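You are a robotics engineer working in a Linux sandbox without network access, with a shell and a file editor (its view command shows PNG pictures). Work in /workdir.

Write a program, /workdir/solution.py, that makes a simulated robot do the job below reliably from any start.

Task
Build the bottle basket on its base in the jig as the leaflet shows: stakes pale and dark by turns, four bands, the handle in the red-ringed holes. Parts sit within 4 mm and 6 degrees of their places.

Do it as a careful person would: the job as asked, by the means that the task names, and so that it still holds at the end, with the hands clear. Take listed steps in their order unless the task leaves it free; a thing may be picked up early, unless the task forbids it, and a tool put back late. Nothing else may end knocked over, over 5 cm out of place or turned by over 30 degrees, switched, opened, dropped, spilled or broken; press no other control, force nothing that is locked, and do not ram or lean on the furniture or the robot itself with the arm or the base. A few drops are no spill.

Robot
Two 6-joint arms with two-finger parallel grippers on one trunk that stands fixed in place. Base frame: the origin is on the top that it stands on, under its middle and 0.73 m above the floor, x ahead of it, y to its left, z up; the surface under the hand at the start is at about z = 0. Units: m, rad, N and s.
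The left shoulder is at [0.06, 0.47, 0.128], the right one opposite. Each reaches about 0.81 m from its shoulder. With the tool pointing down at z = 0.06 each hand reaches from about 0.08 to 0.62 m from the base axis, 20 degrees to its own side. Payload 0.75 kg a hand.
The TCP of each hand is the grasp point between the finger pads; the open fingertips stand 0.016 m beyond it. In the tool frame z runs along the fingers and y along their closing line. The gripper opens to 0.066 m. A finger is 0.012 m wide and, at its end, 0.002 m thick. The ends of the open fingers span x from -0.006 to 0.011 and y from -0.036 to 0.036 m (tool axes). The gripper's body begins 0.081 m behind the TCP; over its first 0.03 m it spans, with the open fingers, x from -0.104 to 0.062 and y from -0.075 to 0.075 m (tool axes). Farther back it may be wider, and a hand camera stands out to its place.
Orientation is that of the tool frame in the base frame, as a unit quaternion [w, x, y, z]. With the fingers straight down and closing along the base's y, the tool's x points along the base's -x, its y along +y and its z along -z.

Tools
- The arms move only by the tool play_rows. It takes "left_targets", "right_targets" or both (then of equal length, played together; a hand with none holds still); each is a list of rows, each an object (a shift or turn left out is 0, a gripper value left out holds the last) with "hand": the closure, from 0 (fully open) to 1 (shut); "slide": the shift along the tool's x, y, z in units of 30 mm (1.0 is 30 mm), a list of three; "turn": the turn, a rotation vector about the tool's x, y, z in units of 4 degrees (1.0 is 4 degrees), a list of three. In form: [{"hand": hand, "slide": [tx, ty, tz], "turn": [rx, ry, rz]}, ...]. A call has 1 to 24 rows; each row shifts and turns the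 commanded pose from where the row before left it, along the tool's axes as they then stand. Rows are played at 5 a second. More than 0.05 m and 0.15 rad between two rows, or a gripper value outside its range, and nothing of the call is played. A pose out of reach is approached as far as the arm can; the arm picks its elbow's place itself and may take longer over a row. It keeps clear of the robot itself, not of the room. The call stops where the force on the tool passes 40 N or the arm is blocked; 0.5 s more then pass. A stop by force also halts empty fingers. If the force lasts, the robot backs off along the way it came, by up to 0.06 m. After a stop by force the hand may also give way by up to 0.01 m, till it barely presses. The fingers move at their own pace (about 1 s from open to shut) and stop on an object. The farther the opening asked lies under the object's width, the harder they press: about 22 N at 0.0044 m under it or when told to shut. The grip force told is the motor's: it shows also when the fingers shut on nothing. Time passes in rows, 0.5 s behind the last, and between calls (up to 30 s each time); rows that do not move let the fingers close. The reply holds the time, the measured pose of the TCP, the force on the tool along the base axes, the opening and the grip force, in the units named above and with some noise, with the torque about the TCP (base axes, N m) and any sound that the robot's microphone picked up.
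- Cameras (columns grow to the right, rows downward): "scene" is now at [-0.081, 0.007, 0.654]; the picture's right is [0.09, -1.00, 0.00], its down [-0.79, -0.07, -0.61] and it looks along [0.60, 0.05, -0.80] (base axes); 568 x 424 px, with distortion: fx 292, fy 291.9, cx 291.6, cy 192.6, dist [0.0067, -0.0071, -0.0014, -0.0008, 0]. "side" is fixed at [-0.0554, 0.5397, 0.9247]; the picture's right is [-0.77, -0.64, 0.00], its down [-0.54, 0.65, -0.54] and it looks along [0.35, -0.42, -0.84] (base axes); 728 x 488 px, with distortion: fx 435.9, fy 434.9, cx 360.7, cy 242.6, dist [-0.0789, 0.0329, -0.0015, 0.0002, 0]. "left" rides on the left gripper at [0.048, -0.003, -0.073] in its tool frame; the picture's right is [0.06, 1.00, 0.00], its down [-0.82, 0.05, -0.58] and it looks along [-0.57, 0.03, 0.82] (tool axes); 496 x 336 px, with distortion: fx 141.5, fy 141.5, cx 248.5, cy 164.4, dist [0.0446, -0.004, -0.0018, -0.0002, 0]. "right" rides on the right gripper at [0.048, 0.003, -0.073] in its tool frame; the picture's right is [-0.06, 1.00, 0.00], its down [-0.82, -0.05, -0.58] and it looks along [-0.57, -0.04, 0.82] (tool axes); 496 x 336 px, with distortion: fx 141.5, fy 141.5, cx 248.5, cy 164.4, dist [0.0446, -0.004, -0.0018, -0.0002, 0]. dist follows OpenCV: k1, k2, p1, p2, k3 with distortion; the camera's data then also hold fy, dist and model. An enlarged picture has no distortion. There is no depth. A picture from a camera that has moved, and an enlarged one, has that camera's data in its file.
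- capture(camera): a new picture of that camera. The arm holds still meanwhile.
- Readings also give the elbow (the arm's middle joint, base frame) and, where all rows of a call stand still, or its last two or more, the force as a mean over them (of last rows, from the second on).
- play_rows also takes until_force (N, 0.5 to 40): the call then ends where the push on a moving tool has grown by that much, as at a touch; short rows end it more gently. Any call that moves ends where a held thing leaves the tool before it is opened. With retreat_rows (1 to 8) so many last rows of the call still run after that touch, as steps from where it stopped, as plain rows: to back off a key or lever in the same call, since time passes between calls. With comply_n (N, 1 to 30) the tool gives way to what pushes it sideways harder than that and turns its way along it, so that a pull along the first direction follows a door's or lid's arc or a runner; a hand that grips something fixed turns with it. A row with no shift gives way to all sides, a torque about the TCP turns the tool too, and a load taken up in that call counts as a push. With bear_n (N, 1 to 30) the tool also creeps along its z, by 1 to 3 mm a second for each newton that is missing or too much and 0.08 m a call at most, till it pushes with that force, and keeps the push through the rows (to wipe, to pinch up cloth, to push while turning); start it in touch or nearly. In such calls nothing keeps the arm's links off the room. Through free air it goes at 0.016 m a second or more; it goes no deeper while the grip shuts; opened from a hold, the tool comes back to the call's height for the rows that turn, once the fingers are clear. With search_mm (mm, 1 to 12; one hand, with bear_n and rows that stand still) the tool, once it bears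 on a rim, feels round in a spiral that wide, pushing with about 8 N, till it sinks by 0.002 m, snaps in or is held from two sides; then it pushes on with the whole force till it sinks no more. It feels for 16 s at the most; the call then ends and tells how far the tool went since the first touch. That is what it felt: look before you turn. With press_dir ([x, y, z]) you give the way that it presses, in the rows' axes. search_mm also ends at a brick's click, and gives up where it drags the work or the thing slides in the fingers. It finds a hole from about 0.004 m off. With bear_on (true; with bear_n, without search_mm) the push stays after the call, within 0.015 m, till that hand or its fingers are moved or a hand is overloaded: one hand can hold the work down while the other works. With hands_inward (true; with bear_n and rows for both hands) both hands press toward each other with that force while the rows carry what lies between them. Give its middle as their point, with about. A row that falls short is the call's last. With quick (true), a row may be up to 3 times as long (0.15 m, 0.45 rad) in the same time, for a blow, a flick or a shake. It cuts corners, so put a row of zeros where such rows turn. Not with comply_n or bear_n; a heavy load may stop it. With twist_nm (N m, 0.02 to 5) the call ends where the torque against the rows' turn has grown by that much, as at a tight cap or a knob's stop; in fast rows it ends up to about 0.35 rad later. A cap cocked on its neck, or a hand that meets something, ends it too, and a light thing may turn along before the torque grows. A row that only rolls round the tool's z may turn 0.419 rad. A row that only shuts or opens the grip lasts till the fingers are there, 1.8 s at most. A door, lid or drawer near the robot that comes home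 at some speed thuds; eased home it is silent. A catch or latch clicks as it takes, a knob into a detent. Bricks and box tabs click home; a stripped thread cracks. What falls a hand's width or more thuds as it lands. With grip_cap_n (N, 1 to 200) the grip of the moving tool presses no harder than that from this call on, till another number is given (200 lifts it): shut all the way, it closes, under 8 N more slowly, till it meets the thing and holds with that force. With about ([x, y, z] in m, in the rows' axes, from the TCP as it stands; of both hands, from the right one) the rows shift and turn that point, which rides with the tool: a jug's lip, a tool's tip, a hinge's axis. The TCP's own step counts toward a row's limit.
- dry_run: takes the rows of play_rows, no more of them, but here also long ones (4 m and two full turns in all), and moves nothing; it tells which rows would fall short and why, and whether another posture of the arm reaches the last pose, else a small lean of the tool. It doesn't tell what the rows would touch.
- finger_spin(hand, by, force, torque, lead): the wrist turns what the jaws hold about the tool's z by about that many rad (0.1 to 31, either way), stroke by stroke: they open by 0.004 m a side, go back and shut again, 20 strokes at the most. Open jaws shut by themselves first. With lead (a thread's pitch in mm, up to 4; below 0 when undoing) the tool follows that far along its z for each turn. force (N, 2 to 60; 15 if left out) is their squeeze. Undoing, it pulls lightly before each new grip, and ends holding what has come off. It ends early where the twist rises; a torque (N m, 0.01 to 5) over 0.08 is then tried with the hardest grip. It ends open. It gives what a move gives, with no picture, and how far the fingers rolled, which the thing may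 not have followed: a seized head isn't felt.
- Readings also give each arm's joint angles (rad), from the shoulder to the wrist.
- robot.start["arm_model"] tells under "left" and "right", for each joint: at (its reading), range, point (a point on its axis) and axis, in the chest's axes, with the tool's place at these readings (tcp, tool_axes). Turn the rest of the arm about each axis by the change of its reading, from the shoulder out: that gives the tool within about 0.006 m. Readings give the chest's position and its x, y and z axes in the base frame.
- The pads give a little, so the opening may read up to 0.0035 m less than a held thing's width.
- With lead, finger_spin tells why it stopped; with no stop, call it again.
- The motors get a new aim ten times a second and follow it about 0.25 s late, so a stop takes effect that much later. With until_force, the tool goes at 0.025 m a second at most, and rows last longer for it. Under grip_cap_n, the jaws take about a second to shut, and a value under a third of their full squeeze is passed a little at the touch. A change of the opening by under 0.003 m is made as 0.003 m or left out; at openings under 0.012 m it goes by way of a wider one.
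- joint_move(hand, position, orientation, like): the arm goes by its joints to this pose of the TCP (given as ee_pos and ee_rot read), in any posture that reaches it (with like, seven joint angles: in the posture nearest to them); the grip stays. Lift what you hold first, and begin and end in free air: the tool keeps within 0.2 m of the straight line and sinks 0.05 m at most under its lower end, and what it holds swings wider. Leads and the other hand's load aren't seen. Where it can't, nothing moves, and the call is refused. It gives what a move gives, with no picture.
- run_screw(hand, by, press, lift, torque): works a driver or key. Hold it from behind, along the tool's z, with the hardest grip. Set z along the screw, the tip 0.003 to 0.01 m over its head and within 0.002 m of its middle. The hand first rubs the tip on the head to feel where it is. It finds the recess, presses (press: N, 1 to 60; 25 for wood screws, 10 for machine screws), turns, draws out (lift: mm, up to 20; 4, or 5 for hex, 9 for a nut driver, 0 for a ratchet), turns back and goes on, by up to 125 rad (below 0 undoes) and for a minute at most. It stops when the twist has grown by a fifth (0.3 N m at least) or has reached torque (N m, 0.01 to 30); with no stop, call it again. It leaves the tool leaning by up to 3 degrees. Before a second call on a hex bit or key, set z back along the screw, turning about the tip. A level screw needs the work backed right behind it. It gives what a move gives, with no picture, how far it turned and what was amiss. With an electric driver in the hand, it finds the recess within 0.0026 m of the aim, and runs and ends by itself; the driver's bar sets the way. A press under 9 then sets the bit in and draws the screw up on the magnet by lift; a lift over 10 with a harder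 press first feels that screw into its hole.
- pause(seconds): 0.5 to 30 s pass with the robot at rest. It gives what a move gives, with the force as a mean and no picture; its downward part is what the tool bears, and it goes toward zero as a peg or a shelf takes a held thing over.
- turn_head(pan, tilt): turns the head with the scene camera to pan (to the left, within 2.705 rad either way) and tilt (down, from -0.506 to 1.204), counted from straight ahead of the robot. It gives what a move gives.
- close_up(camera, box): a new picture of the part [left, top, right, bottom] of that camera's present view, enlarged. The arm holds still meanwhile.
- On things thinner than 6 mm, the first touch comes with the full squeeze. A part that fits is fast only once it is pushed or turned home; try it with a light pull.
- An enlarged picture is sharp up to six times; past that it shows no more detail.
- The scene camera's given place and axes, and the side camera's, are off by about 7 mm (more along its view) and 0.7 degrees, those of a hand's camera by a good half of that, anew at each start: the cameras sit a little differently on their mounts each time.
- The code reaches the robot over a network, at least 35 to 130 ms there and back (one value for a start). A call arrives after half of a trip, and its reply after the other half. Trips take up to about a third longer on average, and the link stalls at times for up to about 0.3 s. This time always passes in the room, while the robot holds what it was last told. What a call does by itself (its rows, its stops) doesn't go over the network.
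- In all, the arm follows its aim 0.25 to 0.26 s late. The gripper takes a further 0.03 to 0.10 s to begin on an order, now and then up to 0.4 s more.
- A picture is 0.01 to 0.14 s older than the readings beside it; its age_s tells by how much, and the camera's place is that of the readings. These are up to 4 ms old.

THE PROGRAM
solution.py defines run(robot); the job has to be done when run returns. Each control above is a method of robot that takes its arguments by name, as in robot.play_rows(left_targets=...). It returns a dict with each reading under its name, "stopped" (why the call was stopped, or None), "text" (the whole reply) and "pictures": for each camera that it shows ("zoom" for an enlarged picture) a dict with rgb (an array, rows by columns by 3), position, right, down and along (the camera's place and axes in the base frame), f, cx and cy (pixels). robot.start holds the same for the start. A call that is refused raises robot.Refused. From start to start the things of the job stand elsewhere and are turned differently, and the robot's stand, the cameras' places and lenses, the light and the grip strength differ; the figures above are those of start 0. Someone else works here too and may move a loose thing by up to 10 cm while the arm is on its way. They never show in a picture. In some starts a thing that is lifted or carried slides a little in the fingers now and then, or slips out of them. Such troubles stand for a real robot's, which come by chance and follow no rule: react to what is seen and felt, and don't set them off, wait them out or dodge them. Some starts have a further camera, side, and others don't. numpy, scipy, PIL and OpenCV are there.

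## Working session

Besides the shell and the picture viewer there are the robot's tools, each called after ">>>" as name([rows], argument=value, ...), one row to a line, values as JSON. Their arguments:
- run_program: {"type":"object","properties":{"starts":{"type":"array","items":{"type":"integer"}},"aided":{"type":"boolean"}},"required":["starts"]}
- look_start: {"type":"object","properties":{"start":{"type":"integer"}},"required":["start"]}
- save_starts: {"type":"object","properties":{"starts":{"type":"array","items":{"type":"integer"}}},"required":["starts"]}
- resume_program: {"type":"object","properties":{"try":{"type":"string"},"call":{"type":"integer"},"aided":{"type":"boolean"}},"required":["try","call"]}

Start 0 reads:
clock: 0.0
left_ee_pos: [0.3174, 0.1553, 0.2608]
left_ee_rot: [-0.007, 0.002, 1.0, 0.009]
left_contact_force: [0.6, 0.1, -0.4]
left_moment: [0.01, 0.01, -0.01]
left_opening: 0.066
left_gripper_force: 0.0
left_joint angles: [0.885, 0.19, 0.0, 1.216, 0.0, 1.758, 0.88]
left_elbow: [0.1329, 0.3809, 0.4109]
right_ee_pos: [0.3255, -0.1342, 0.2183]
right_ee_rot: [-0.006, -0.004, 1.0, -0.008]
right_contact_force: [-0.1, 0.0, -0.4]
right_moment: [0.01, 0.05, -0.01]
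right_opening: 0.066
right_gripper_force: 0.1
right_joint angles: [0.902, 0.251, 0.0, 1.272, 0.0, 1.639, 0.895]
right_elbow: [0.142, -0.3661, 0.4041]
chest position: [0.0001, 0.0, 0.128]
chest axes: [[1.0, 0.0, 0.0], [0.0, 1.0, 0.0], [0.0, 0.0, 1.0]]
head pan, tilt: [0.089, 0.92]
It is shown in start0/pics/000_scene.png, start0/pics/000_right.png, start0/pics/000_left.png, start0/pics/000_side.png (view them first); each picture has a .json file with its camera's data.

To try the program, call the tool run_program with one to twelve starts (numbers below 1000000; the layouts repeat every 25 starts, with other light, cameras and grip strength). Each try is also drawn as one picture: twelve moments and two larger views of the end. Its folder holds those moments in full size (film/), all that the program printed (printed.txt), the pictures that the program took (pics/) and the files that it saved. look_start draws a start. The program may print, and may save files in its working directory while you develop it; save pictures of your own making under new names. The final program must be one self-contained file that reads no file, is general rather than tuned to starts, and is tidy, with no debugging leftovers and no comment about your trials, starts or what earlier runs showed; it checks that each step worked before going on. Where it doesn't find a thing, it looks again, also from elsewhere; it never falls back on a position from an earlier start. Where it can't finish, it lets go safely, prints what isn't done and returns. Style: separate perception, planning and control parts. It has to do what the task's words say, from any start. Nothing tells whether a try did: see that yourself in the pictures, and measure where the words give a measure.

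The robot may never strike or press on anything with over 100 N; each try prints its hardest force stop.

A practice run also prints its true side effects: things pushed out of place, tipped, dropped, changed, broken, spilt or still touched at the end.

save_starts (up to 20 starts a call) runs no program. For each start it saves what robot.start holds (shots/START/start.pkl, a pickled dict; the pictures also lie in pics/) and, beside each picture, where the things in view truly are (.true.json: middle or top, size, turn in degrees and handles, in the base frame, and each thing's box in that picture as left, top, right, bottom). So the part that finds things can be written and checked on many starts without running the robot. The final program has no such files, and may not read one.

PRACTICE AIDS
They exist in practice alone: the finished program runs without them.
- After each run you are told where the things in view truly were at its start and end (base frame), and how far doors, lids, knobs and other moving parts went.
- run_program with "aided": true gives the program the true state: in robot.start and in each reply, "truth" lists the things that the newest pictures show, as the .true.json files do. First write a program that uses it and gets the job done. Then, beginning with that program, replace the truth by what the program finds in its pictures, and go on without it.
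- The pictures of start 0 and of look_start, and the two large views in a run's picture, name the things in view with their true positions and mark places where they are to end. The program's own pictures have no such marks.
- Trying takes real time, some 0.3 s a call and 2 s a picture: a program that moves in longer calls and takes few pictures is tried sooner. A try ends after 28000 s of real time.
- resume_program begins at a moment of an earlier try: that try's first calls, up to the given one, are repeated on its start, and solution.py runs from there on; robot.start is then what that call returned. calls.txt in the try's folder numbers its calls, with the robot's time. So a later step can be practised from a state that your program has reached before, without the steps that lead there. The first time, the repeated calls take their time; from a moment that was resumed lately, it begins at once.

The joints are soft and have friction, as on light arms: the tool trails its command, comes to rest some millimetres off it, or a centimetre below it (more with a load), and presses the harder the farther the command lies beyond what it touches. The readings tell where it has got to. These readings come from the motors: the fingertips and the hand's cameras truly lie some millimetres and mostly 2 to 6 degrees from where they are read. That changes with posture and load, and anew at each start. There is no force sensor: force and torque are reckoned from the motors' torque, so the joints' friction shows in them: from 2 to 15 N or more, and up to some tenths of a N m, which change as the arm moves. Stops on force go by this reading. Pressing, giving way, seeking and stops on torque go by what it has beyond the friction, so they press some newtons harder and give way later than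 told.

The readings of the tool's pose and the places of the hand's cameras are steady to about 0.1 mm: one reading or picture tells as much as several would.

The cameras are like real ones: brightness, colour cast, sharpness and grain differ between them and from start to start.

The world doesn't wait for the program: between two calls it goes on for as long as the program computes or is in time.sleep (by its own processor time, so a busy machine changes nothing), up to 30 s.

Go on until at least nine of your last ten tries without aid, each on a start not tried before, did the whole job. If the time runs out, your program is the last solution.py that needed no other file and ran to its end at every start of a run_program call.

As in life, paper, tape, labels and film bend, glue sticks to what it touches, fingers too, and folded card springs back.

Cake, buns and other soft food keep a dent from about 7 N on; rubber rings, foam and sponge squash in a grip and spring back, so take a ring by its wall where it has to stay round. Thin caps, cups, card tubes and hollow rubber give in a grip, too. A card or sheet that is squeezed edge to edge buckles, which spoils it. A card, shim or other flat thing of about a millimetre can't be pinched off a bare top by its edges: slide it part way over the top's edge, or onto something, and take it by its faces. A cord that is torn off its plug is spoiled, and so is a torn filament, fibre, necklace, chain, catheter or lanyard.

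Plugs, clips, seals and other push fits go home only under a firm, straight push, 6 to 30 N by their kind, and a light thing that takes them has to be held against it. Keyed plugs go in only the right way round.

```bash
cd /workdir; ls -laR . | head -50; nproc; free -g; python3 -V; python3 -c "import numpy, scipy, cv2, PIL; print(numpy.__version__, scipy.__version__, cv2.__version__, PIL.__version__)"
```

```text
.:
total 16
drwxr-xr-x  4 agent agent 4096 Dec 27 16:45 .
drwxr-xr-x 22 root  root  4096 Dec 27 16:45 ..
drwxr-xr-x  2 agent agent 4096 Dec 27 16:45 pics
drwxr-xr-x  3 agent agent 4096 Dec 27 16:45 start0

./pics:
total 8
drwxr-xr-x 2 agent agent 4096 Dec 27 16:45 .
drwxr-xr-x 4 agent agent 4096 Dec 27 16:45 ..

./start0:
total 12
drwxr-xr-x 3 agent agent 4096 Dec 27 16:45 .
drwxr-xr-x 4 agent agent 4096 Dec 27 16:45 ..
drwxr-xr-x 2 agent agent 4096 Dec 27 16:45 pics

./start0/pics:
total 1388
drwxr-xr-x 2 agent agent   4096 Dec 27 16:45 .
drwxr-xr-x 3 agent agent   4096 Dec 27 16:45 ..
-rw-r--r-- 1 agent agent    274 Jan  1  1970 000_left.json
-rw-r--r-- 1 agent agent 248666 Jan  1  1970 000_left.png
-rw-r--r-- 1 agent agent    278 Jan  1  1970 000_right.json
-rw-r--r-- 1 agent agent 255146 Jan  1  1970 000_right.png
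-rw-r--r-- 1 agent agent    274 Jan  1  1970 000_scene.json
-rw-r--r-- 1 agent agent 325236 Jan  1  1970 000_scene.png
-rw-r--r-- 1 agent agent    279 Jan  1  1970 000_side.json
-rw-r--r-- 1 agent agent 559283 Jan  1  1970 000_side.png
2
               total        used        free      shared  buff/cache   available
Mem:               3           0           3           0           0           3
Swap:              0           0           0
Python 3.13.15
2.3.5 1.16.1 4.12.0 12.3.0
```

View /workdir/start0/pics/000_scene.png

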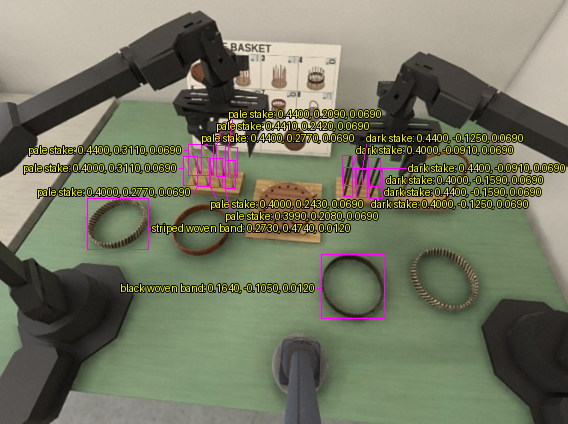

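View /workdir/start0/pics/000_side.png

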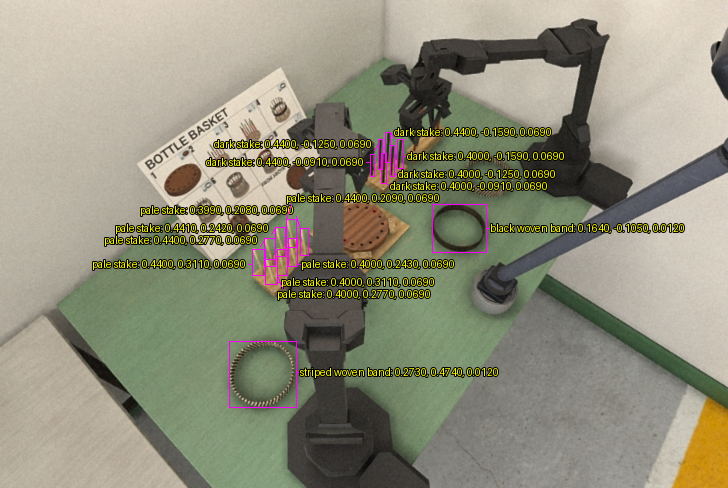

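View /workdir/start0/pics/000_left.png

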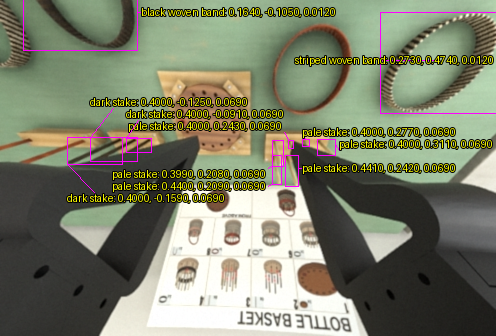

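View /workdir/start0/pics/000_right.png

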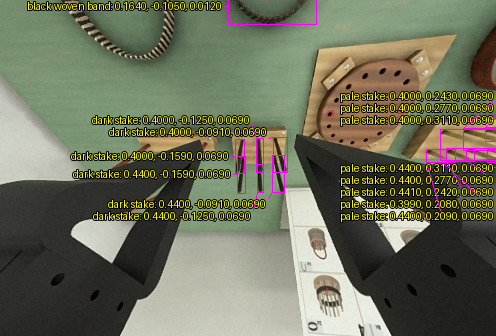

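>>> save_starts(starts=[0,1,2,3,4,5,6,7,8,9,10,11,12,13,14,15,16,17,18,19])

```text
shots/0: start.pkl, pics/000_scene.true.json, pics/000_right.true.json, pics/000_left.true.json, pics/000_side.true.json
shots/1: start.pkl, pics/000_scene.true.json, pics/000_right.true.json, pics/000_left.true.json, pics/000_side.true.json
shots/2: start.pkl, pics/000_scene.true.json, pics/000_right.true.json, pics/000_left.true.json, pics/000_side.true.json
shots/3: start.pkl, pics/000_scene.true.json, pics/000_right.true.json, pics/000_left.true.json, pics/000_side.true.json
shots/4: start.pkl, pics/000_scene.true.json, pics/000_right.true.json, pics/000_left.true.json, pics/000_side.true.json
shots/5: start.pkl, pics/000_scene.true.json, pics/000_right.true.json, pics/000_left.true.json, pics/000_side.true.json
shots/6: start.pkl, pics/000_scene.true.json, pics/000_right.true.json, pics/000_left.true.json, pics/000_side.true.json
shots/7: start.pkl, pics/000_scene.true.json, pics/000_right.true.json, pics/000_left.true.json, pics/000_side.true.json
shots/8: start.pkl, pics/000_scene.true.json, pics/000_right.true.json, pics/000_left.true.json, pics/000_side.true.json
shots/9: start.pkl, pics/000_scene.true.json, pics/000_right.true.json, pics/000_left.true.json, pics/000_side.true.json
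shots/10: start.pkl, pics/000_scene.true.json, pics/000_right.true.json, pics/000_left.true.json, pics/000_side.true.json
shots/11: start.pkl, pics/000_scene.true.json, pics/000_right.true.json, pics/000_left.true.json, pics/000_side.true.json
shots/12: start.pkl, pics/000_scene.true.json, pics/000_right.true.json, pics/000_left.true.json, pics/000_side.true.json
shots/13: start.pkl, pics/000_scene.true.json, pics/000_right.true.json, pics/000_left.true.json, pics/000_side.true.json
shots/14: start.pkl, pics/000_scene.true.json, pics/000_right.true.json, pics/000_left.true.json, pics/000_side.true.json
shots/15: start.pkl, pics/000_scene.true.json, pics/000_right.true.json, pics/000_left.true.json, pics/000_side.true.json
shots/16: start.pkl, pics/000_scene.true.json, pics/000_right.true.json, pics/000_left.true.json, pics/000_side.true.json
shots/17: start.pkl, pics/000_scene.true.json, pics/000_right.true.json, pics/000_left.true.json, pics/000_side.true.json
shots/18: start.pkl, pics/000_scene.true.json, pics/000_right.true.json, pics/000_left.true.json, pics/000_side.true.json
shots/19: start.pkl, pics/000_scene.true.json, pics/000_right.true.json, pics/000_left.true.json, pics/000_side.true.json
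```

```bash
cd /workdir; cat start0/pics/*.json; ls -R shots | head -40
```

```text
{"position": [0.2691, 0.1509, 0.3347], "right": [-0.0556, 0.9983, 0.0194], "down": [0.825, 0.035, 0.564], "along": [0.5623, 0.0474, -0.8255], "f": 141.5, "cx": 248.5, "cy": 164.4, "fy": 141.5, "dist": [0.0446, -0.004, -0.0018, -0.0002, 0], "model": "radial", "age_s": 0.045}{"position": [0.279, -0.1314, 0.2919], "right": [0.0529, 0.9984, -0.0154], "down": [0.8239, -0.0349, 0.5656], "along": [0.5642, -0.0426, -0.8245], "f": 141.5, "cx": 248.5, "cy": 164.4, "fy": 141.5, "dist": [0.0446, -0.004, -0.0018, -0.0002, 0], "model": "radial", "age_s": 0.03}{"position": [-0.081, 0.007, 0.654], "right": [0.089, -0.996, 0.0], "down": [-0.7926, -0.0708, -0.6057], "along": [0.6033, 0.0539, -0.7957], "f": 292.0, "cx": 291.6, "cy": 192.6, "fy": 291.9, "dist": [0.0067, -0.0071, -0.0014, -0.0008, 0], "model": "radial", "age_s": 0.018}{"position": [-0.0554, 0.5397, 0.9247], "right": [-0.7673, -0.6413, 0.0], "down": [-0.5391, 0.6451, -0.5414], "along": [0.3472, -0.4155, -0.8407], "f": 435.9, "cx": 360.7, "cy": 242.6, "fy": 434.9, "dist": [-0.0789, 0.0329, -0.0015, 0.0002, 0], "model": "radial", "age_s": 0.087}shots:
0
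1
10
11
12
13
14
15
16
17
18
19
2
3
4
5
6
7
8
9

shots/0:
pics
start.pkl

shots/0/pics:
000_left.json
000_left.png
000_left.true.json
000_right.json
000_right.png
000_right.true.json
000_scene.json
000_scene.png
000_scene.true.json
000_side.json
000_side.png
000_side.true.json
```

```bash
cd /workdir; python3 -c "
import json,pickle
for c in ['scene','side','left','right']:
    print(c)
    d=json.load(open(f'shots/0/pics/000_{c}.true.json'))
    if isinstance(d,list):
        for x in d: print(x)
    else: print(d)
s=pickle.load(open('shots/0/start.pkl','rb'))
for k,v in s.items():
    if k!='pictures': print(k,':',v)
print({k:{kk:(vv if kk!='rgb' else vv.shape) for kk,vv in v.items()} for k,v in s['pictures'].items()})
"
```

```text
scene
{'time_s': 0.0, 'things': [{'name': 'pale stake', 'centre': [0.4, 0.311, 0.069], 'size': [0.007, 0.007, 0.126], 'yaw': -90.0, 'tilt': 0, 'foot_top_z': [0.006, 0.132], 'box': [183, 156, 197, 185]}, {'name': 'pale stake', 'centre': [0.44, 0.311, 0.069], 'size': [0.007, 0.007, 0.126], 'yaw': -90.0, 'tilt': 0, 'foot_top_z': [0.006, 0.132], 'box': [188, 144, 201, 175]}, {'name': 'pale stake', 'centre': [0.4, 0.277, 0.069], 'size': [0.007, 0.007, 0.126], 'yaw': -90.0, 'tilt': 0, 'foot_top_z': [0.006, 0.132], 'box': [197, 157, 209, 186]}, {'name': 'pale stake', 'centre': [0.44, 0.277, 0.069], 'size': [0.007, 0.007, 0.126], 'yaw': -90.0, 'tilt': 0, 'foot_top_z': [0.006, 0.132], 'box': [201, 145, 213, 175]}, {'name': 'pale stake', 'centre': [0.4, 0.243, 0.069], 'size': [0.007, 0.007, 0.126], 'yaw': -90.0, 'tilt': 0, 'foot_top_z': [0.006, 0.132], 'box': [210, 158, 222, 187]}, {'name': 'pale stake', 'centre': [0.441, 0.242, 0.069], 'size': [0.007, 0.007, 0.126], 'yaw': -90.0, 'tilt': 1, 'foot_top_z': [0.006, 0.132], 'box': [216, 145, 225, 176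]}, {'name': 'pale stake', 'centre': [0.399, 0.208, 0.069], 'size': [0.007, 0.007, 0.126], 'yaw': -90.0, 'tilt': 1, 'foot_top_z': [0.006, 0.132], 'box': [225, 160, 235, 188]}, {'name': 'pale stake', 'centre': [0.44, 0.209, 0.069], 'size': [0.007, 0.007, 0.126], 'yaw': -90.0, 'tilt': 0, 'foot_top_z': [0.006, 0.132], 'box': [228, 147, 237, 177]}, {'name': 'dark stake', 'centre': [0.4, -0.091, 0.069], 'size': [0.007, 0.007, 0.126], 'yaw': -90.0, 'tilt': 0, 'foot_top_z': [0.006, 0.132], 'box': [343, 167, 352, 196]}, {'name': 'dark stake', 'centre': [0.44, -0.091, 0.069], 'size': [0.007, 0.007, 0.126], 'yaw': -90.0, 'tilt': 0, 'foot_top_z': [0.006, 0.132], 'box': [342, 155, 352, 185]}, {'name': 'dark stake', 'centre': [0.4, -0.125, 0.069], 'size': [0.007, 0.007, 0.126], 'yaw': -90.0, 'tilt': 0, 'foot_top_z': [0.006, 0.132], 'box': [356, 169, 367, 197]}, {'name': 'dark stake', 'centre': [0.44, -0.125, 0.069], 'size': [0.007, 0.007, 0.126], 'yaw': -90.0, 'tilt': 0, 'foot_top_z': [0.006, 0.132], 'box': [355, 169, 362, 185]}, {'name': 'dark stake', 'centre': [0.4, -0.159, 0.069], 'size': [0.007, 0.007, 0.126], 'yaw': -90.0, 'tilt': 0, 'foot_top_z': [0.006, 0.132], 'box': [369, 168, 382, 198]}, {'name': 'dark stake', 'centre': [0.44, -0.159, 0.069], 'size': [0.007, 0.007, 0.126], 'yaw': -90.0, 'tilt': 0, 'foot_top_z': [0.006, 0.132], 'box': [368, 157, 380, 186]}, {'name': 'black woven band', 'centre': [0.164, -0.105, 0.012], 'size': [0.132, 0.132, 0.024], 'yaw': -83.0, 'tilt': 0, 'foot_top_z': [0.0, 0.024], 'box': [321, 254, 384, 318]}, {'name': 'striped woven band', 'centre': [0.273, 0.474, 0.012], 'size': [0.132, 0.132, 0.024], 'yaw': 179.0, 'tilt': 0, 'foot_top_z': [0.0, 0.024], 'box': [87, 198, 148, 249]}]}
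side
{'time_s': 0.0, 'things': [{'name': 'pale stake', 'centre': [0.4, 0.311, 0.069], 'size': [0.007, 0.007, 0.126], 'yaw': -90.0, 'tilt': 0, 'foot_top_z': [0.006, 0.132], 'box': [265, 259, 277, 284]}, {'name': 'pale stake', 'centre': [0.44, 0.311, 0.069], 'size': [0.007, 0.007, 0.126], 'yaw': -90.0, 'tilt': 0, 'foot_top_z': [0.006, 0.132], 'box': [252, 249, 265, 275]}, {'name': 'pale stake', 'centre': [0.4, 0.277, 0.069], 'size': [0.007, 0.007, 0.126], 'yaw': -90.0, 'tilt': 0, 'foot_top_z': [0.006, 0.132], 'box': [277, 249, 287, 275]}, {'name': 'pale stake', 'centre': [0.44, 0.277, 0.069], 'size': [0.007, 0.007, 0.126], 'yaw': -90.0, 'tilt': 0, 'foot_top_z': [0.006, 0.132], 'box': [264, 238, 275, 266]}, {'name': 'pale stake', 'centre': [0.4, 0.243, 0.069], 'size': [0.007, 0.007, 0.126], 'yaw': -90.0, 'tilt': 0, 'foot_top_z': [0.006, 0.132], 'box': [288, 238, 297, 266]}, {'name': 'pale stake', 'centre': [0.441, 0.242, 0.069], 'size': [0.007, 0.007, 0.126], 'yaw': -90.0, 'tilt': 1, 'foot_top_z': [0.006, 0.132], 'box': [275, 227, 285, 256]}, {'name': 'pale stake', 'centre': [0.399, 0.208, 0.069], 'size': [0.007, 0.007, 0.126], 'yaw': -90.0, 'tilt': 1, 'foot_top_z': [0.006, 0.132], 'box': [300, 228, 308, 255]}, {'name': 'pale stake', 'centre': [0.44, 0.209, 0.069], 'size': [0.007, 0.007, 0.126], 'yaw': -90.0, 'tilt': 0, 'foot_top_z': [0.006, 0.132], 'box': [286, 219, 296, 247]}, {'name': 'dark stake', 'centre': [0.4, -0.091, 0.069], 'size': [0.007, 0.007, 0.126], 'yaw': -90.0, 'tilt': 0, 'foot_top_z': [0.006, 0.132], 'box': [381, 153, 386, 183]}, {'name': 'dark stake', 'centre': [0.44, -0.091, 0.069], 'size': [0.007, 0.007, 0.126], 'yaw': -90.0, 'tilt': 0, 'foot_top_z': [0.006, 0.132], 'box': [370, 154, 374, 176]}, {'name': 'dark stake', 'centre': [0.4, -0.125, 0.069], 'size':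 [0.007, 0.007, 0.126], 'yaw': -90.0, 'tilt': 0, 'foot_top_z': [0.006, 0.132], 'box': [390, 145, 394, 176]}, {'name': 'dark stake', 'centre': [0.44, -0.125, 0.069], 'size': [0.007, 0.007, 0.126], 'yaw': -90.0, 'tilt': 0, 'foot_top_z': [0.006, 0.132], 'box': [378, 139, 382, 169]}, {'name': 'dark stake', 'centre': [0.4, -0.159, 0.069], 'size': [0.007, 0.007, 0.126], 'yaw': -90.0, 'tilt': 0, 'foot_top_z': [0.006, 0.132], 'box': [397, 139, 403, 168]}, {'name': 'dark stake', 'centre': [0.44, -0.159, 0.069], 'size': [0.007, 0.007, 0.126], 'yaw': -90.0, 'tilt': 0, 'foot_top_z': [0.006, 0.132], 'box': [385, 132, 390, 162]}, {'name': 'black woven band', 'centre': [0.164, -0.105, 0.012], 'size': [0.132, 0.132, 0.024], 'yaw': -83.0, 'tilt': 0, 'foot_top_z': [0.0, 0.024], 'box': [432, 204, 486, 252]}, {'name': 'striped woven band', 'centre': [0.273, 0.474, 0.012], 'size': [0.132, 0.132, 0.024], 'yaw': 179.0, 'tilt': 0, 'foot_top_z': [0.0, 0.024], 'box': [229, 341, 296, 407]}]}
left
{'time_s': 0.0, 'things': [{'name': 'pale stake', 'centre': [0.4, 0.311, 0.069], 'size': [0.007, 0.007, 0.126], 'yaw': -90.0, 'tilt': 0, 'foot_top_z': [0.006, 0.132], 'box': [317, 139, 335, 155]}, {'name': 'pale stake', 'centre': [0.44, 0.311, 0.069], 'size': [0.007, 0.007, 0.126], 'yaw': -90.0, 'tilt': 0, 'foot_top_z': [0.006, 0.132]}, {'name': 'pale stake', 'centre': [0.4, 0.277, 0.069], 'size': [0.007, 0.007, 0.126], 'yaw': -90.0, 'tilt': 0, 'foot_top_z': [0.006, 0.132], 'box': [302, 139, 309, 146]}, {'name': 'pale stake', 'centre': [0.44, 0.277, 0.069], 'size': [0.007, 0.007, 0.126], 'yaw': -90.0, 'tilt': 0, 'foot_top_z': [0.006, 0.132]}, {'name': 'pale stake', 'centre': [0.4, 0.243, 0.069], 'size': [0.007, 0.007, 0.126], 'yaw': -90.0, 'tilt': 0, 'foot_top_z': [0.006, 0.132], 'box': [288, 140, 293, 148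]}, {'name': 'pale stake', 'centre': [0.441, 0.242, 0.069], 'size': [0.007, 0.007, 0.126], 'yaw': -90.0, 'tilt': 1, 'foot_top_z': [0.006, 0.132], 'box': [285, 155, 298, 186]}, {'name': 'pale stake', 'centre': [0.399, 0.208, 0.069], 'size': [0.007, 0.007, 0.126], 'yaw': -90.0, 'tilt': 1, 'foot_top_z': [0.006, 0.132], 'box': [272, 140, 283, 166]}, {'name': 'pale stake', 'centre': [0.44, 0.209, 0.069], 'size': [0.007, 0.007, 0.126], 'yaw': -90.0, 'tilt': 0, 'foot_top_z': [0.006, 0.132], 'box': [272, 155, 281, 184]}, {'name': 'dark stake', 'centre': [0.4, -0.091, 0.069], 'size': [0.007, 0.007, 0.126], 'yaw': -90.0, 'tilt': 0, 'foot_top_z': [0.006, 0.132], 'box': [126, 138, 151, 152]}, {'name': 'dark stake', 'centre': [0.44, -0.091, 0.069], 'size': [0.007, 0.007, 0.126], 'yaw': -90.0, 'tilt': 0, 'foot_top_z': [0.006, 0.132]}, {'name': 'dark stake', 'centre': [0.4, -0.125, 0.069], 'size': [0.007, 0.007, 0.126], 'yaw': -90.0, 'tilt': 0, 'foot_top_z': [0.006, 0.132], 'box': [90, 137, 137, 161]}, {'name': 'dark stake', 'centre': [0.44, -0.125, 0.069], 'size': [0.007, 0.007, 0.126], 'yaw': -90.0, 'tilt': 0, 'foot_top_z': [0.006, 0.132]}, {'name': 'dark stake', 'centre': [0.4, -0.159, 0.069], 'size': [0.007, 0.007, 0.126], 'yaw': -90.0, 'tilt': 0, 'foot_top_z': [0.006, 0.132], 'box': [67, 137, 122, 164]}, {'name': 'dark stake', 'centre': [0.44, -0.159, 0.069], 'size': [0.007, 0.007, 0.126], 'yaw': -90.0, 'tilt': 0, 'foot_top_z': [0.006, 0.132]}, {'name': 'black woven band', 'centre': [0.164, -0.105, 0.012], 'size': [0.132, 0.132, 0.024], 'yaw': -83.0, 'tilt': 0, 'foot_top_z': [0.0, 0.024], 'box': [23, -20, 137, 50]}, {'name': 'striped woven band', 'centre': [0.273, 0.474, 0.012], 'size': [0.132, 0.132, 0.024], 'yaw': 179.0, 'tilt': 0, 'foot_top_z': [0.0, 0.024], 'box': [380, 12, 499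, 113]}]}
right
{'time_s': 0.0, 'things': [{'name': 'pale stake', 'centre': [0.4, 0.311, 0.069], 'size': [0.007, 0.007, 0.126], 'yaw': -90.0, 'tilt': 0, 'foot_top_z': [0.006, 0.132], 'box': [509, 127, 522, 133]}, {'name': 'pale stake', 'centre': [0.44, 0.311, 0.069], 'size': [0.007, 0.007, 0.126], 'yaw': -90.0, 'tilt': 0, 'foot_top_z': [0.006, 0.132], 'box': [487, 149, 521, 162]}, {'name': 'pale stake', 'centre': [0.4, 0.277, 0.069], 'size': [0.007, 0.007, 0.126], 'yaw': -90.0, 'tilt': 0, 'foot_top_z': [0.006, 0.132], 'box': [485, 127, 522, 141]}, {'name': 'pale stake', 'centre': [0.44, 0.277, 0.069], 'size': [0.007, 0.007, 0.126], 'yaw': -90.0, 'tilt': 0, 'foot_top_z': [0.006, 0.132], 'box': [466, 148, 504, 160]}, {'name': 'pale stake', 'centre': [0.4, 0.243, 0.069], 'size': [0.007, 0.007, 0.126], 'yaw': -90.0, 'tilt': 0, 'foot_top_z': [0.006, 0.132], 'box': [463, 128, 522, 150]}, {'name': 'pale stake', 'centre': [0.441, 0.242, 0.069], 'size': [0.007, 0.007, 0.126], 'yaw': -90.0, 'tilt': 1, 'foot_top_z': [0.006, 0.132], 'box': [446, 148, 474, 161]}, {'name': 'pale stake', 'centre': [0.399, 0.208, 0.069], 'size': [0.007, 0.007, 0.126], 'yaw': -90.0, 'tilt': 1, 'foot_top_z': [0.006, 0.132], 'box': [440, 129, 522, 160]}, {'name': 'pale stake', 'centre': [0.44, 0.209, 0.069], 'size': [0.007, 0.007, 0.126], 'yaw': -90.0, 'tilt': 0, 'foot_top_z': [0.006, 0.132], 'box': [426, 149, 455, 162]}, {'name': 'dark stake', 'centre': [0.4, -0.091, 0.069], 'size': [0.007, 0.007, 0.126], 'yaw': -90.0, 'tilt': 0, 'foot_top_z': [0.006, 0.132], 'box': [273, 137, 287, 172]}, {'name': 'dark stake', 'centre': [0.44, -0.091, 0.069], 'size': [0.007, 0.007, 0.126], 'yaw': -90.0, 'tilt': 0, 'foot_top_z': [0.006, 0.132], 'box': [272, 155, 284, 192]}, {'name': 'dark stake', 'centre': [0.4, -0.125, 0.069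], 'size': [0.007, 0.007, 0.126], 'yaw': -90.0, 'tilt': 0, 'foot_top_z': [0.006, 0.132], 'box': [256, 138, 263, 172]}, {'name': 'dark stake', 'centre': [0.44, -0.125, 0.069], 'size': [0.007, 0.007, 0.126], 'yaw': -90.0, 'tilt': 0, 'foot_top_z': [0.006, 0.132], 'box': [257, 164, 263, 192]}, {'name': 'dark stake', 'centre': [0.4, -0.159, 0.069], 'size': [0.007, 0.007, 0.126], 'yaw': -90.0, 'tilt': 0, 'foot_top_z': [0.006, 0.132], 'box': [235, 139, 244, 173]}, {'name': 'dark stake', 'centre': [0.44, -0.159, 0.069], 'size': [0.007, 0.007, 0.126], 'yaw': -90.0, 'tilt': 0, 'foot_top_z': [0.006, 0.132], 'box': [237, 156, 245, 193]}, {'name': 'black woven band', 'centre': [0.164, -0.105, 0.012], 'size': [0.132, 0.132, 0.024], 'yaw': -83.0, 'tilt': 0, 'foot_top_z': [0.0, 0.024], 'box': [228, -12, 316, 24]}, {'name': 'striped woven band', 'centre': [0.273, 0.474, 0.012], 'size': [0.132, 0.132, 0.024], 'yaw': 179.0, 'tilt': 0, 'foot_top_z': [0.0, 0.024]}]}
stopped : None
text : clock: 0.0
left_ee_pos: [0.3174, 0.1553, 0.2608]
left_ee_rot: [-0.007, 0.002, 1.0, 0.009]
left_contact_force: [0.6, 0.1, -0.4]
left_moment: [0.01, 0.01, -0.01]
left_opening: 0.066
left_gripper_force: 0.0
left_joint angles: [0.885, 0.19, 0.0, 1.216, 0.0, 1.758, 0.88]
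left_elbow: [0.1329, 0.3809, 0.4109]
right_ee_pos: [0.3255, -0.1342, 0.2183]
right_ee_rot: [-0.006, -0.004, 1.0, -0.008]
right_contact_force: [-0.1, 0.0, -0.4]
right_moment: [0.01, 0.05, -0.01]
right_opening: 0.066
right_gripper_force: 0.1
right_joint angles: [0.902, 0.251, 0.0, 1.272, 0.0, 1.639, 0.895]
right_elbow: [0.142, -0.3661, 0.4041]
chest position: [0.0001, 0.0, 0.128]
chest axes: [[1.0, 0.0, 0.0], [0.0, 1.0, 0.0], [0.0, 0.0, 1.0]]
head pan, tilt: [0.089, 0.92]
clock : 0.0
left_ee_pos : [0.3174, 0.1553, 0.2608]
left_ee_rot : [-0.007, 0.002, 1.0, 0.009]
left_contact_force : [0.6, 0.1, -0.4]
left_moment : [0.01, 0.01, -0.01]
left_opening : 0.066
left_gripper_force : 0.0
left_joint angles : [0.885, 0.19, 0.0, 1.216, 0.0, 1.758, 0.88]
left_elbow : [0.1329, 0.3809, 0.4109]
right_ee_pos : [0.3255, -0.1342, 0.2183]
right_ee_rot : [-0.006, -0.004, 1.0, -0.008]
right_contact_force : [-0.1, 0.0, -0.4]
right_moment : [0.01, 0.05, -0.01]
right_opening : 0.066
right_gripper_force : 0.1
right_joint angles : [0.902, 0.251, 0.0, 1.272, 0.0, 1.639, 0.895]
right_elbow : [0.142, -0.3661, 0.4041]
chest position : [0.0001, 0.0, 0.128]
chest axes : [[1.0, 0.0, 0.0], [0.0, 1.0, 0.0], [0.0, 0.0, 1.0]]
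head pan, tilt : [0.089, 0.92]
arm_model : {'left': {'at': [0.88506, 0.19024, 0.0, 1.21632, 0.00035, 1.7572, 0.88], 'range': [[-3.05433, 3.05433], [-1.81514, 1.22173], [0.0, 0.0], [0.03491, 3.10669], [-3.05433, 3.05433], [-1.8326, 2.19911], [-3.05433, 3.05433]], 'point': [[0.06, 0.47, -0.048], [0.06, 0.47, 0.0], [0.06, 0.47, 0.0], [0.133, 0.3808, 0.2834], [0.2579, 0.2281, 0.316], [0.3204, 0.1518, 0.3324], [0.3189, 0.1536, 0.2277]], 'axis': [[0.0, 0.0, -1.0], [0.7739, 0.6333, 0.0], [0.0, 0.0, 0.0], [0.7739, 0.6333, 0.0], [-0.6247, 0.7635, -0.1634], [0.774, 0.6332, -0.0004], [0.0144, -0.0169, 0.9998]], 'slides': [False, False, False, False, False, False, False], 'tcp': [0.3176, 0.1552, 0.1327], 'tool_axes': [[-0.9999, 0.0042, 0.0137], [0.0045, 0.9998, 0.0169], [-0.0136, 0.0169, -0.9998]]}, 'right': {'at': [0.90216, 0.25168, 0.0, 1.27165, -0.00035, 1.63886, 0.895], 'range': [[-3.05433, 3.05433], [-1.81514, 1.22173], [0.0, 0.0], [0.03491, 3.10669], [-3.05433, 3.05433], [-1.8326, 2.19911], [-3.05433, 3.05433]], 'point': [[0.06, -0.47, -0.048], [0.06, -0.47, 0.0], [0.06, -0.47, 0.0], [0.1421, -0.3661, 0.2758], [0.2659, -0.2094, 0.2852], [0.3278, -0.131, 0.29], [0.3265, -0.1327, 0.1853]], 'axis': [[0.0, 0.0, 1.0], [-0.7847, 0.6199, 0.0], [0.0, 0.0, 0.0], [-0.7847, 0.6199, 0.0], [0.6192, 0.7838, 0.0474], [-0.7847, 0.6199, -0.0003], [-0.0126, -0.0164, -0.9998]], 'slides': [False, False, False, False, False, False, False], 'tcp': [0.3254, -0.1343, 0.0903], 'tool_axes': [[-0.9999, -0.0063, 0.0119], [-0.0065, 0.9998, -0.0163], [-0.0118, -0.0164, -0.9998]]}}
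{'scene': {'position': array([-0.081,  0.007,  0.654]), 'right': array([ 0.089, -0.996,  0.   ]), 'down': array([-0.7926, -0.0708, -0.6057]), 'along': array([ 0.6033,  0.0539, -0.7957]), 'f': 292.0, 'cx': 291.6, 'cy': 192.6, 'fy': 291.9, 'dist': array([ 0.0067, -0.0071, -0.0014, -0.0008,  0.    ]), 'model': 'radial', 'age_s': 0.018, 'rgb': (424, 568, 3)}, 'right': {'position': array([ 0.279 , -0.1314,  0.2919]), 'right': array([ 0.0529,  0.9984, -0.0154]), 'down': array([ 0.8239, -0.0349,  0.5656]), 'along': array([ 0.5642, -0.0426, -0.8245]), 'f': 141.5, 'cx': 248.5, 'cy': 164.4, 'fy': 141.5, 'dist': array([ 0.0446, -0.004 , -0.0018, -0.0002,  0.    ]), 'model': 'radial', 'age_s': 0.03, 'rgb': (336, 496, 3)}, 'left': {'position': array([0.2691, 0.1509, 0.3347]), 'right': array([-0.0556,  0.9983,  0.0194]), 'down': array([0.825, 0.035, 0.564]), 'along': array([ 0.5623,  0.0474, -0.8255]), 'f': 141.5, 'cx': 248.5, 'cy': 164.4, 'fy': 141.5, 'dist': array([ 0.0446, -0.004 , -0.0018, -0.0002,  0.    ]), 'model': 'radial', 'age_s': 0.045, 'rgb': (336, 496, 3)}, 'side': {'position': array([-0.0554,  0.5397,  0.9247]), 'right': array([-0.7673, -0.6413,  0.    ]), 'down': array([-0.5391,  0.6451, -0.5414]), 'along': array([ 0.3472, -0.4155, -0.8407]), 'f': 435.9, 'cx': 360.7, 'cy': 242.6, 'fy': 434.9, 'dist': array([-0.0789,  0.0329, -0.0015,  0.0002,  0.    ]), 'model': 'radial', 'age_s': 0.087, 'rgb': (488, 728, 3)}}
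```

```bash
cd /workdir; mkdir -p v; python3 -c "
from PIL import Image
im=Image.open('shots/0/pics/000_scene.png'); im.resize((im.width*3,im.height*3),Image.LANCZOS).save('v/a.png')
im=Image.open('shots/0/pics/000_side.png'); im.resize((im.width*2,im.height*2),Image.LANCZOS).save('v/b.png')
"
```

```text
(no output)
```

View /workdir/v/a.png

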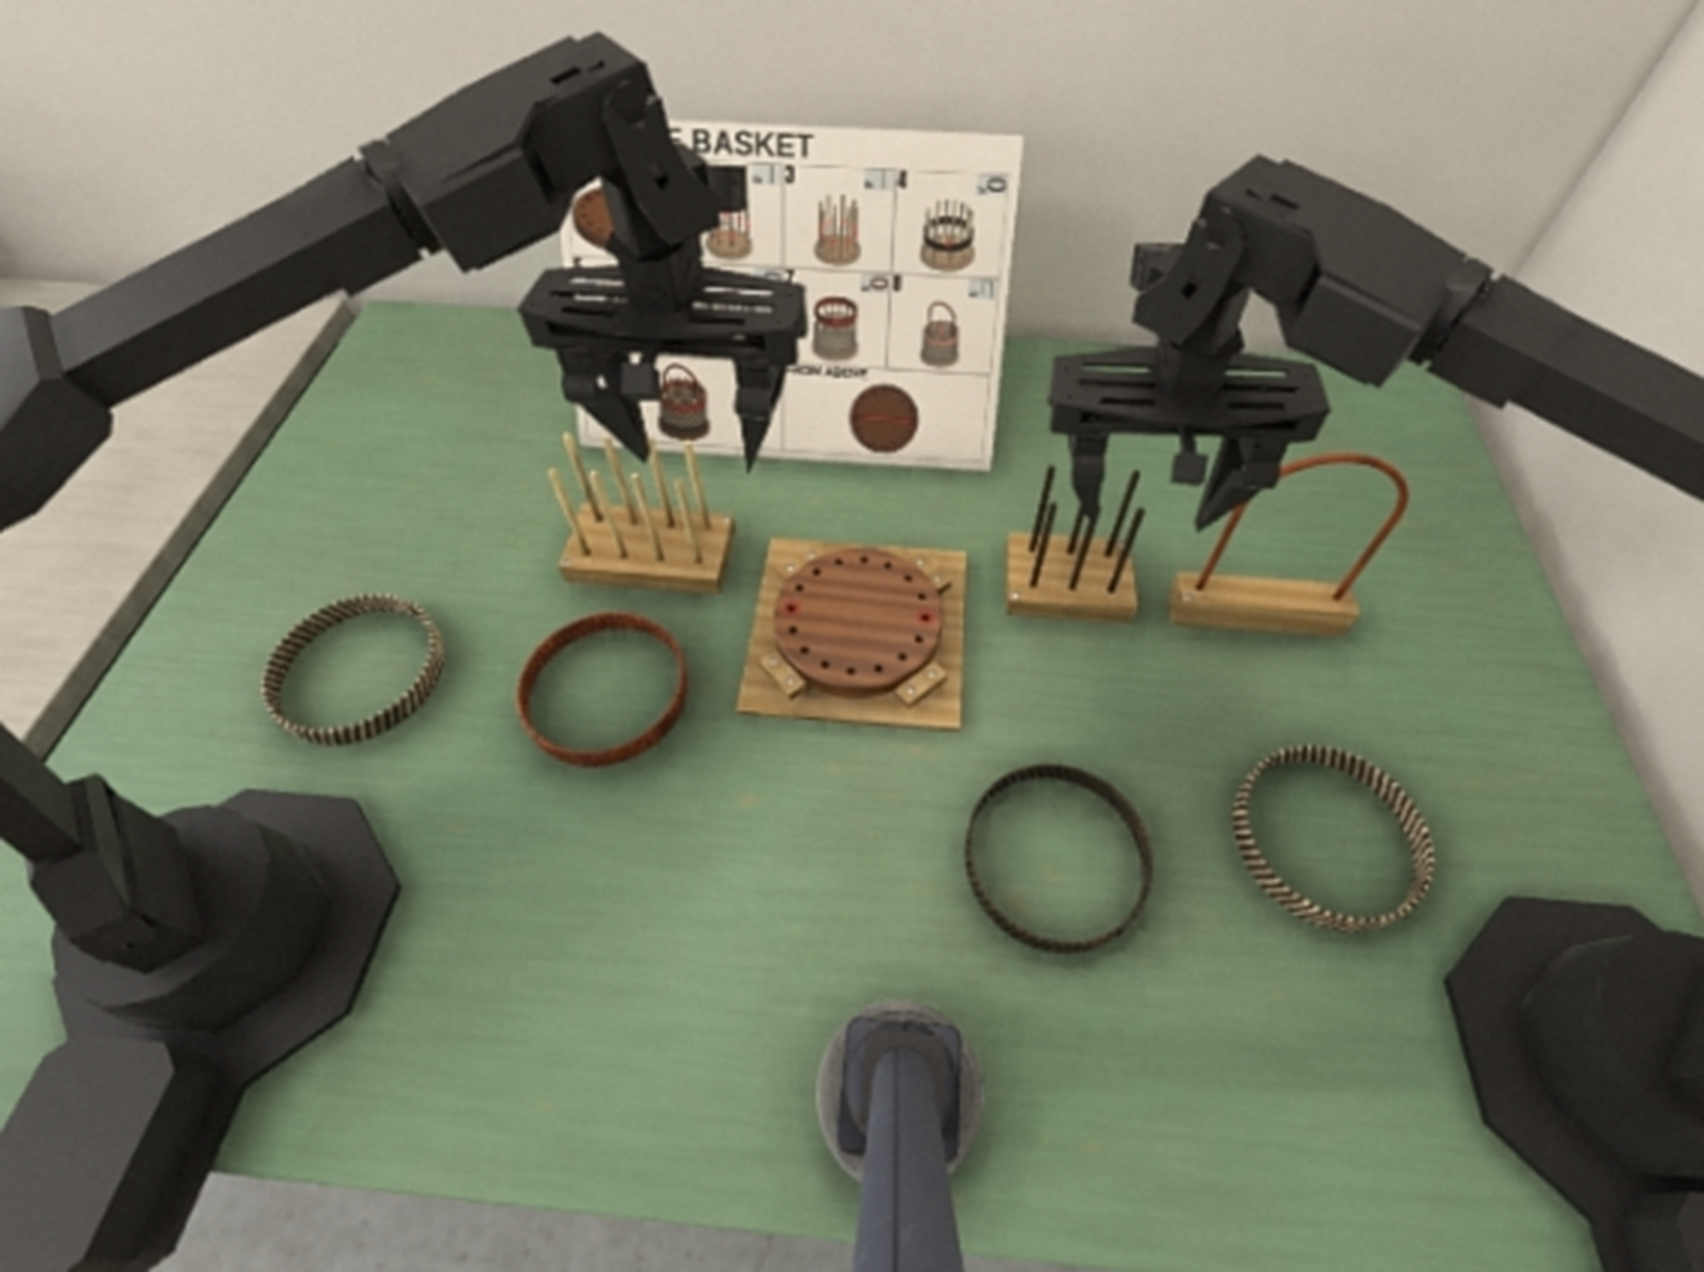

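```bash
cd /workdir; python3 -c "
from PIL import Image, ImageDraw
for k in range(2):
    W=Image.new('RGB',(568*3,424*3))
    for i in range(9):
        s=1+k*9+i
        im=Image.open(f'shots/{s}/pics/000_scene.png'); ImageDraw.Draw(im).text((5,5),str(s)+str(im.size),fill=(255,0,0))
        W.paste(im,((i%3)*568,(i//3)*424))
    W.save(f'v/m{k}.png')
"; ls shots/*/pics/*side.png | wc -l
```

```text
20
```

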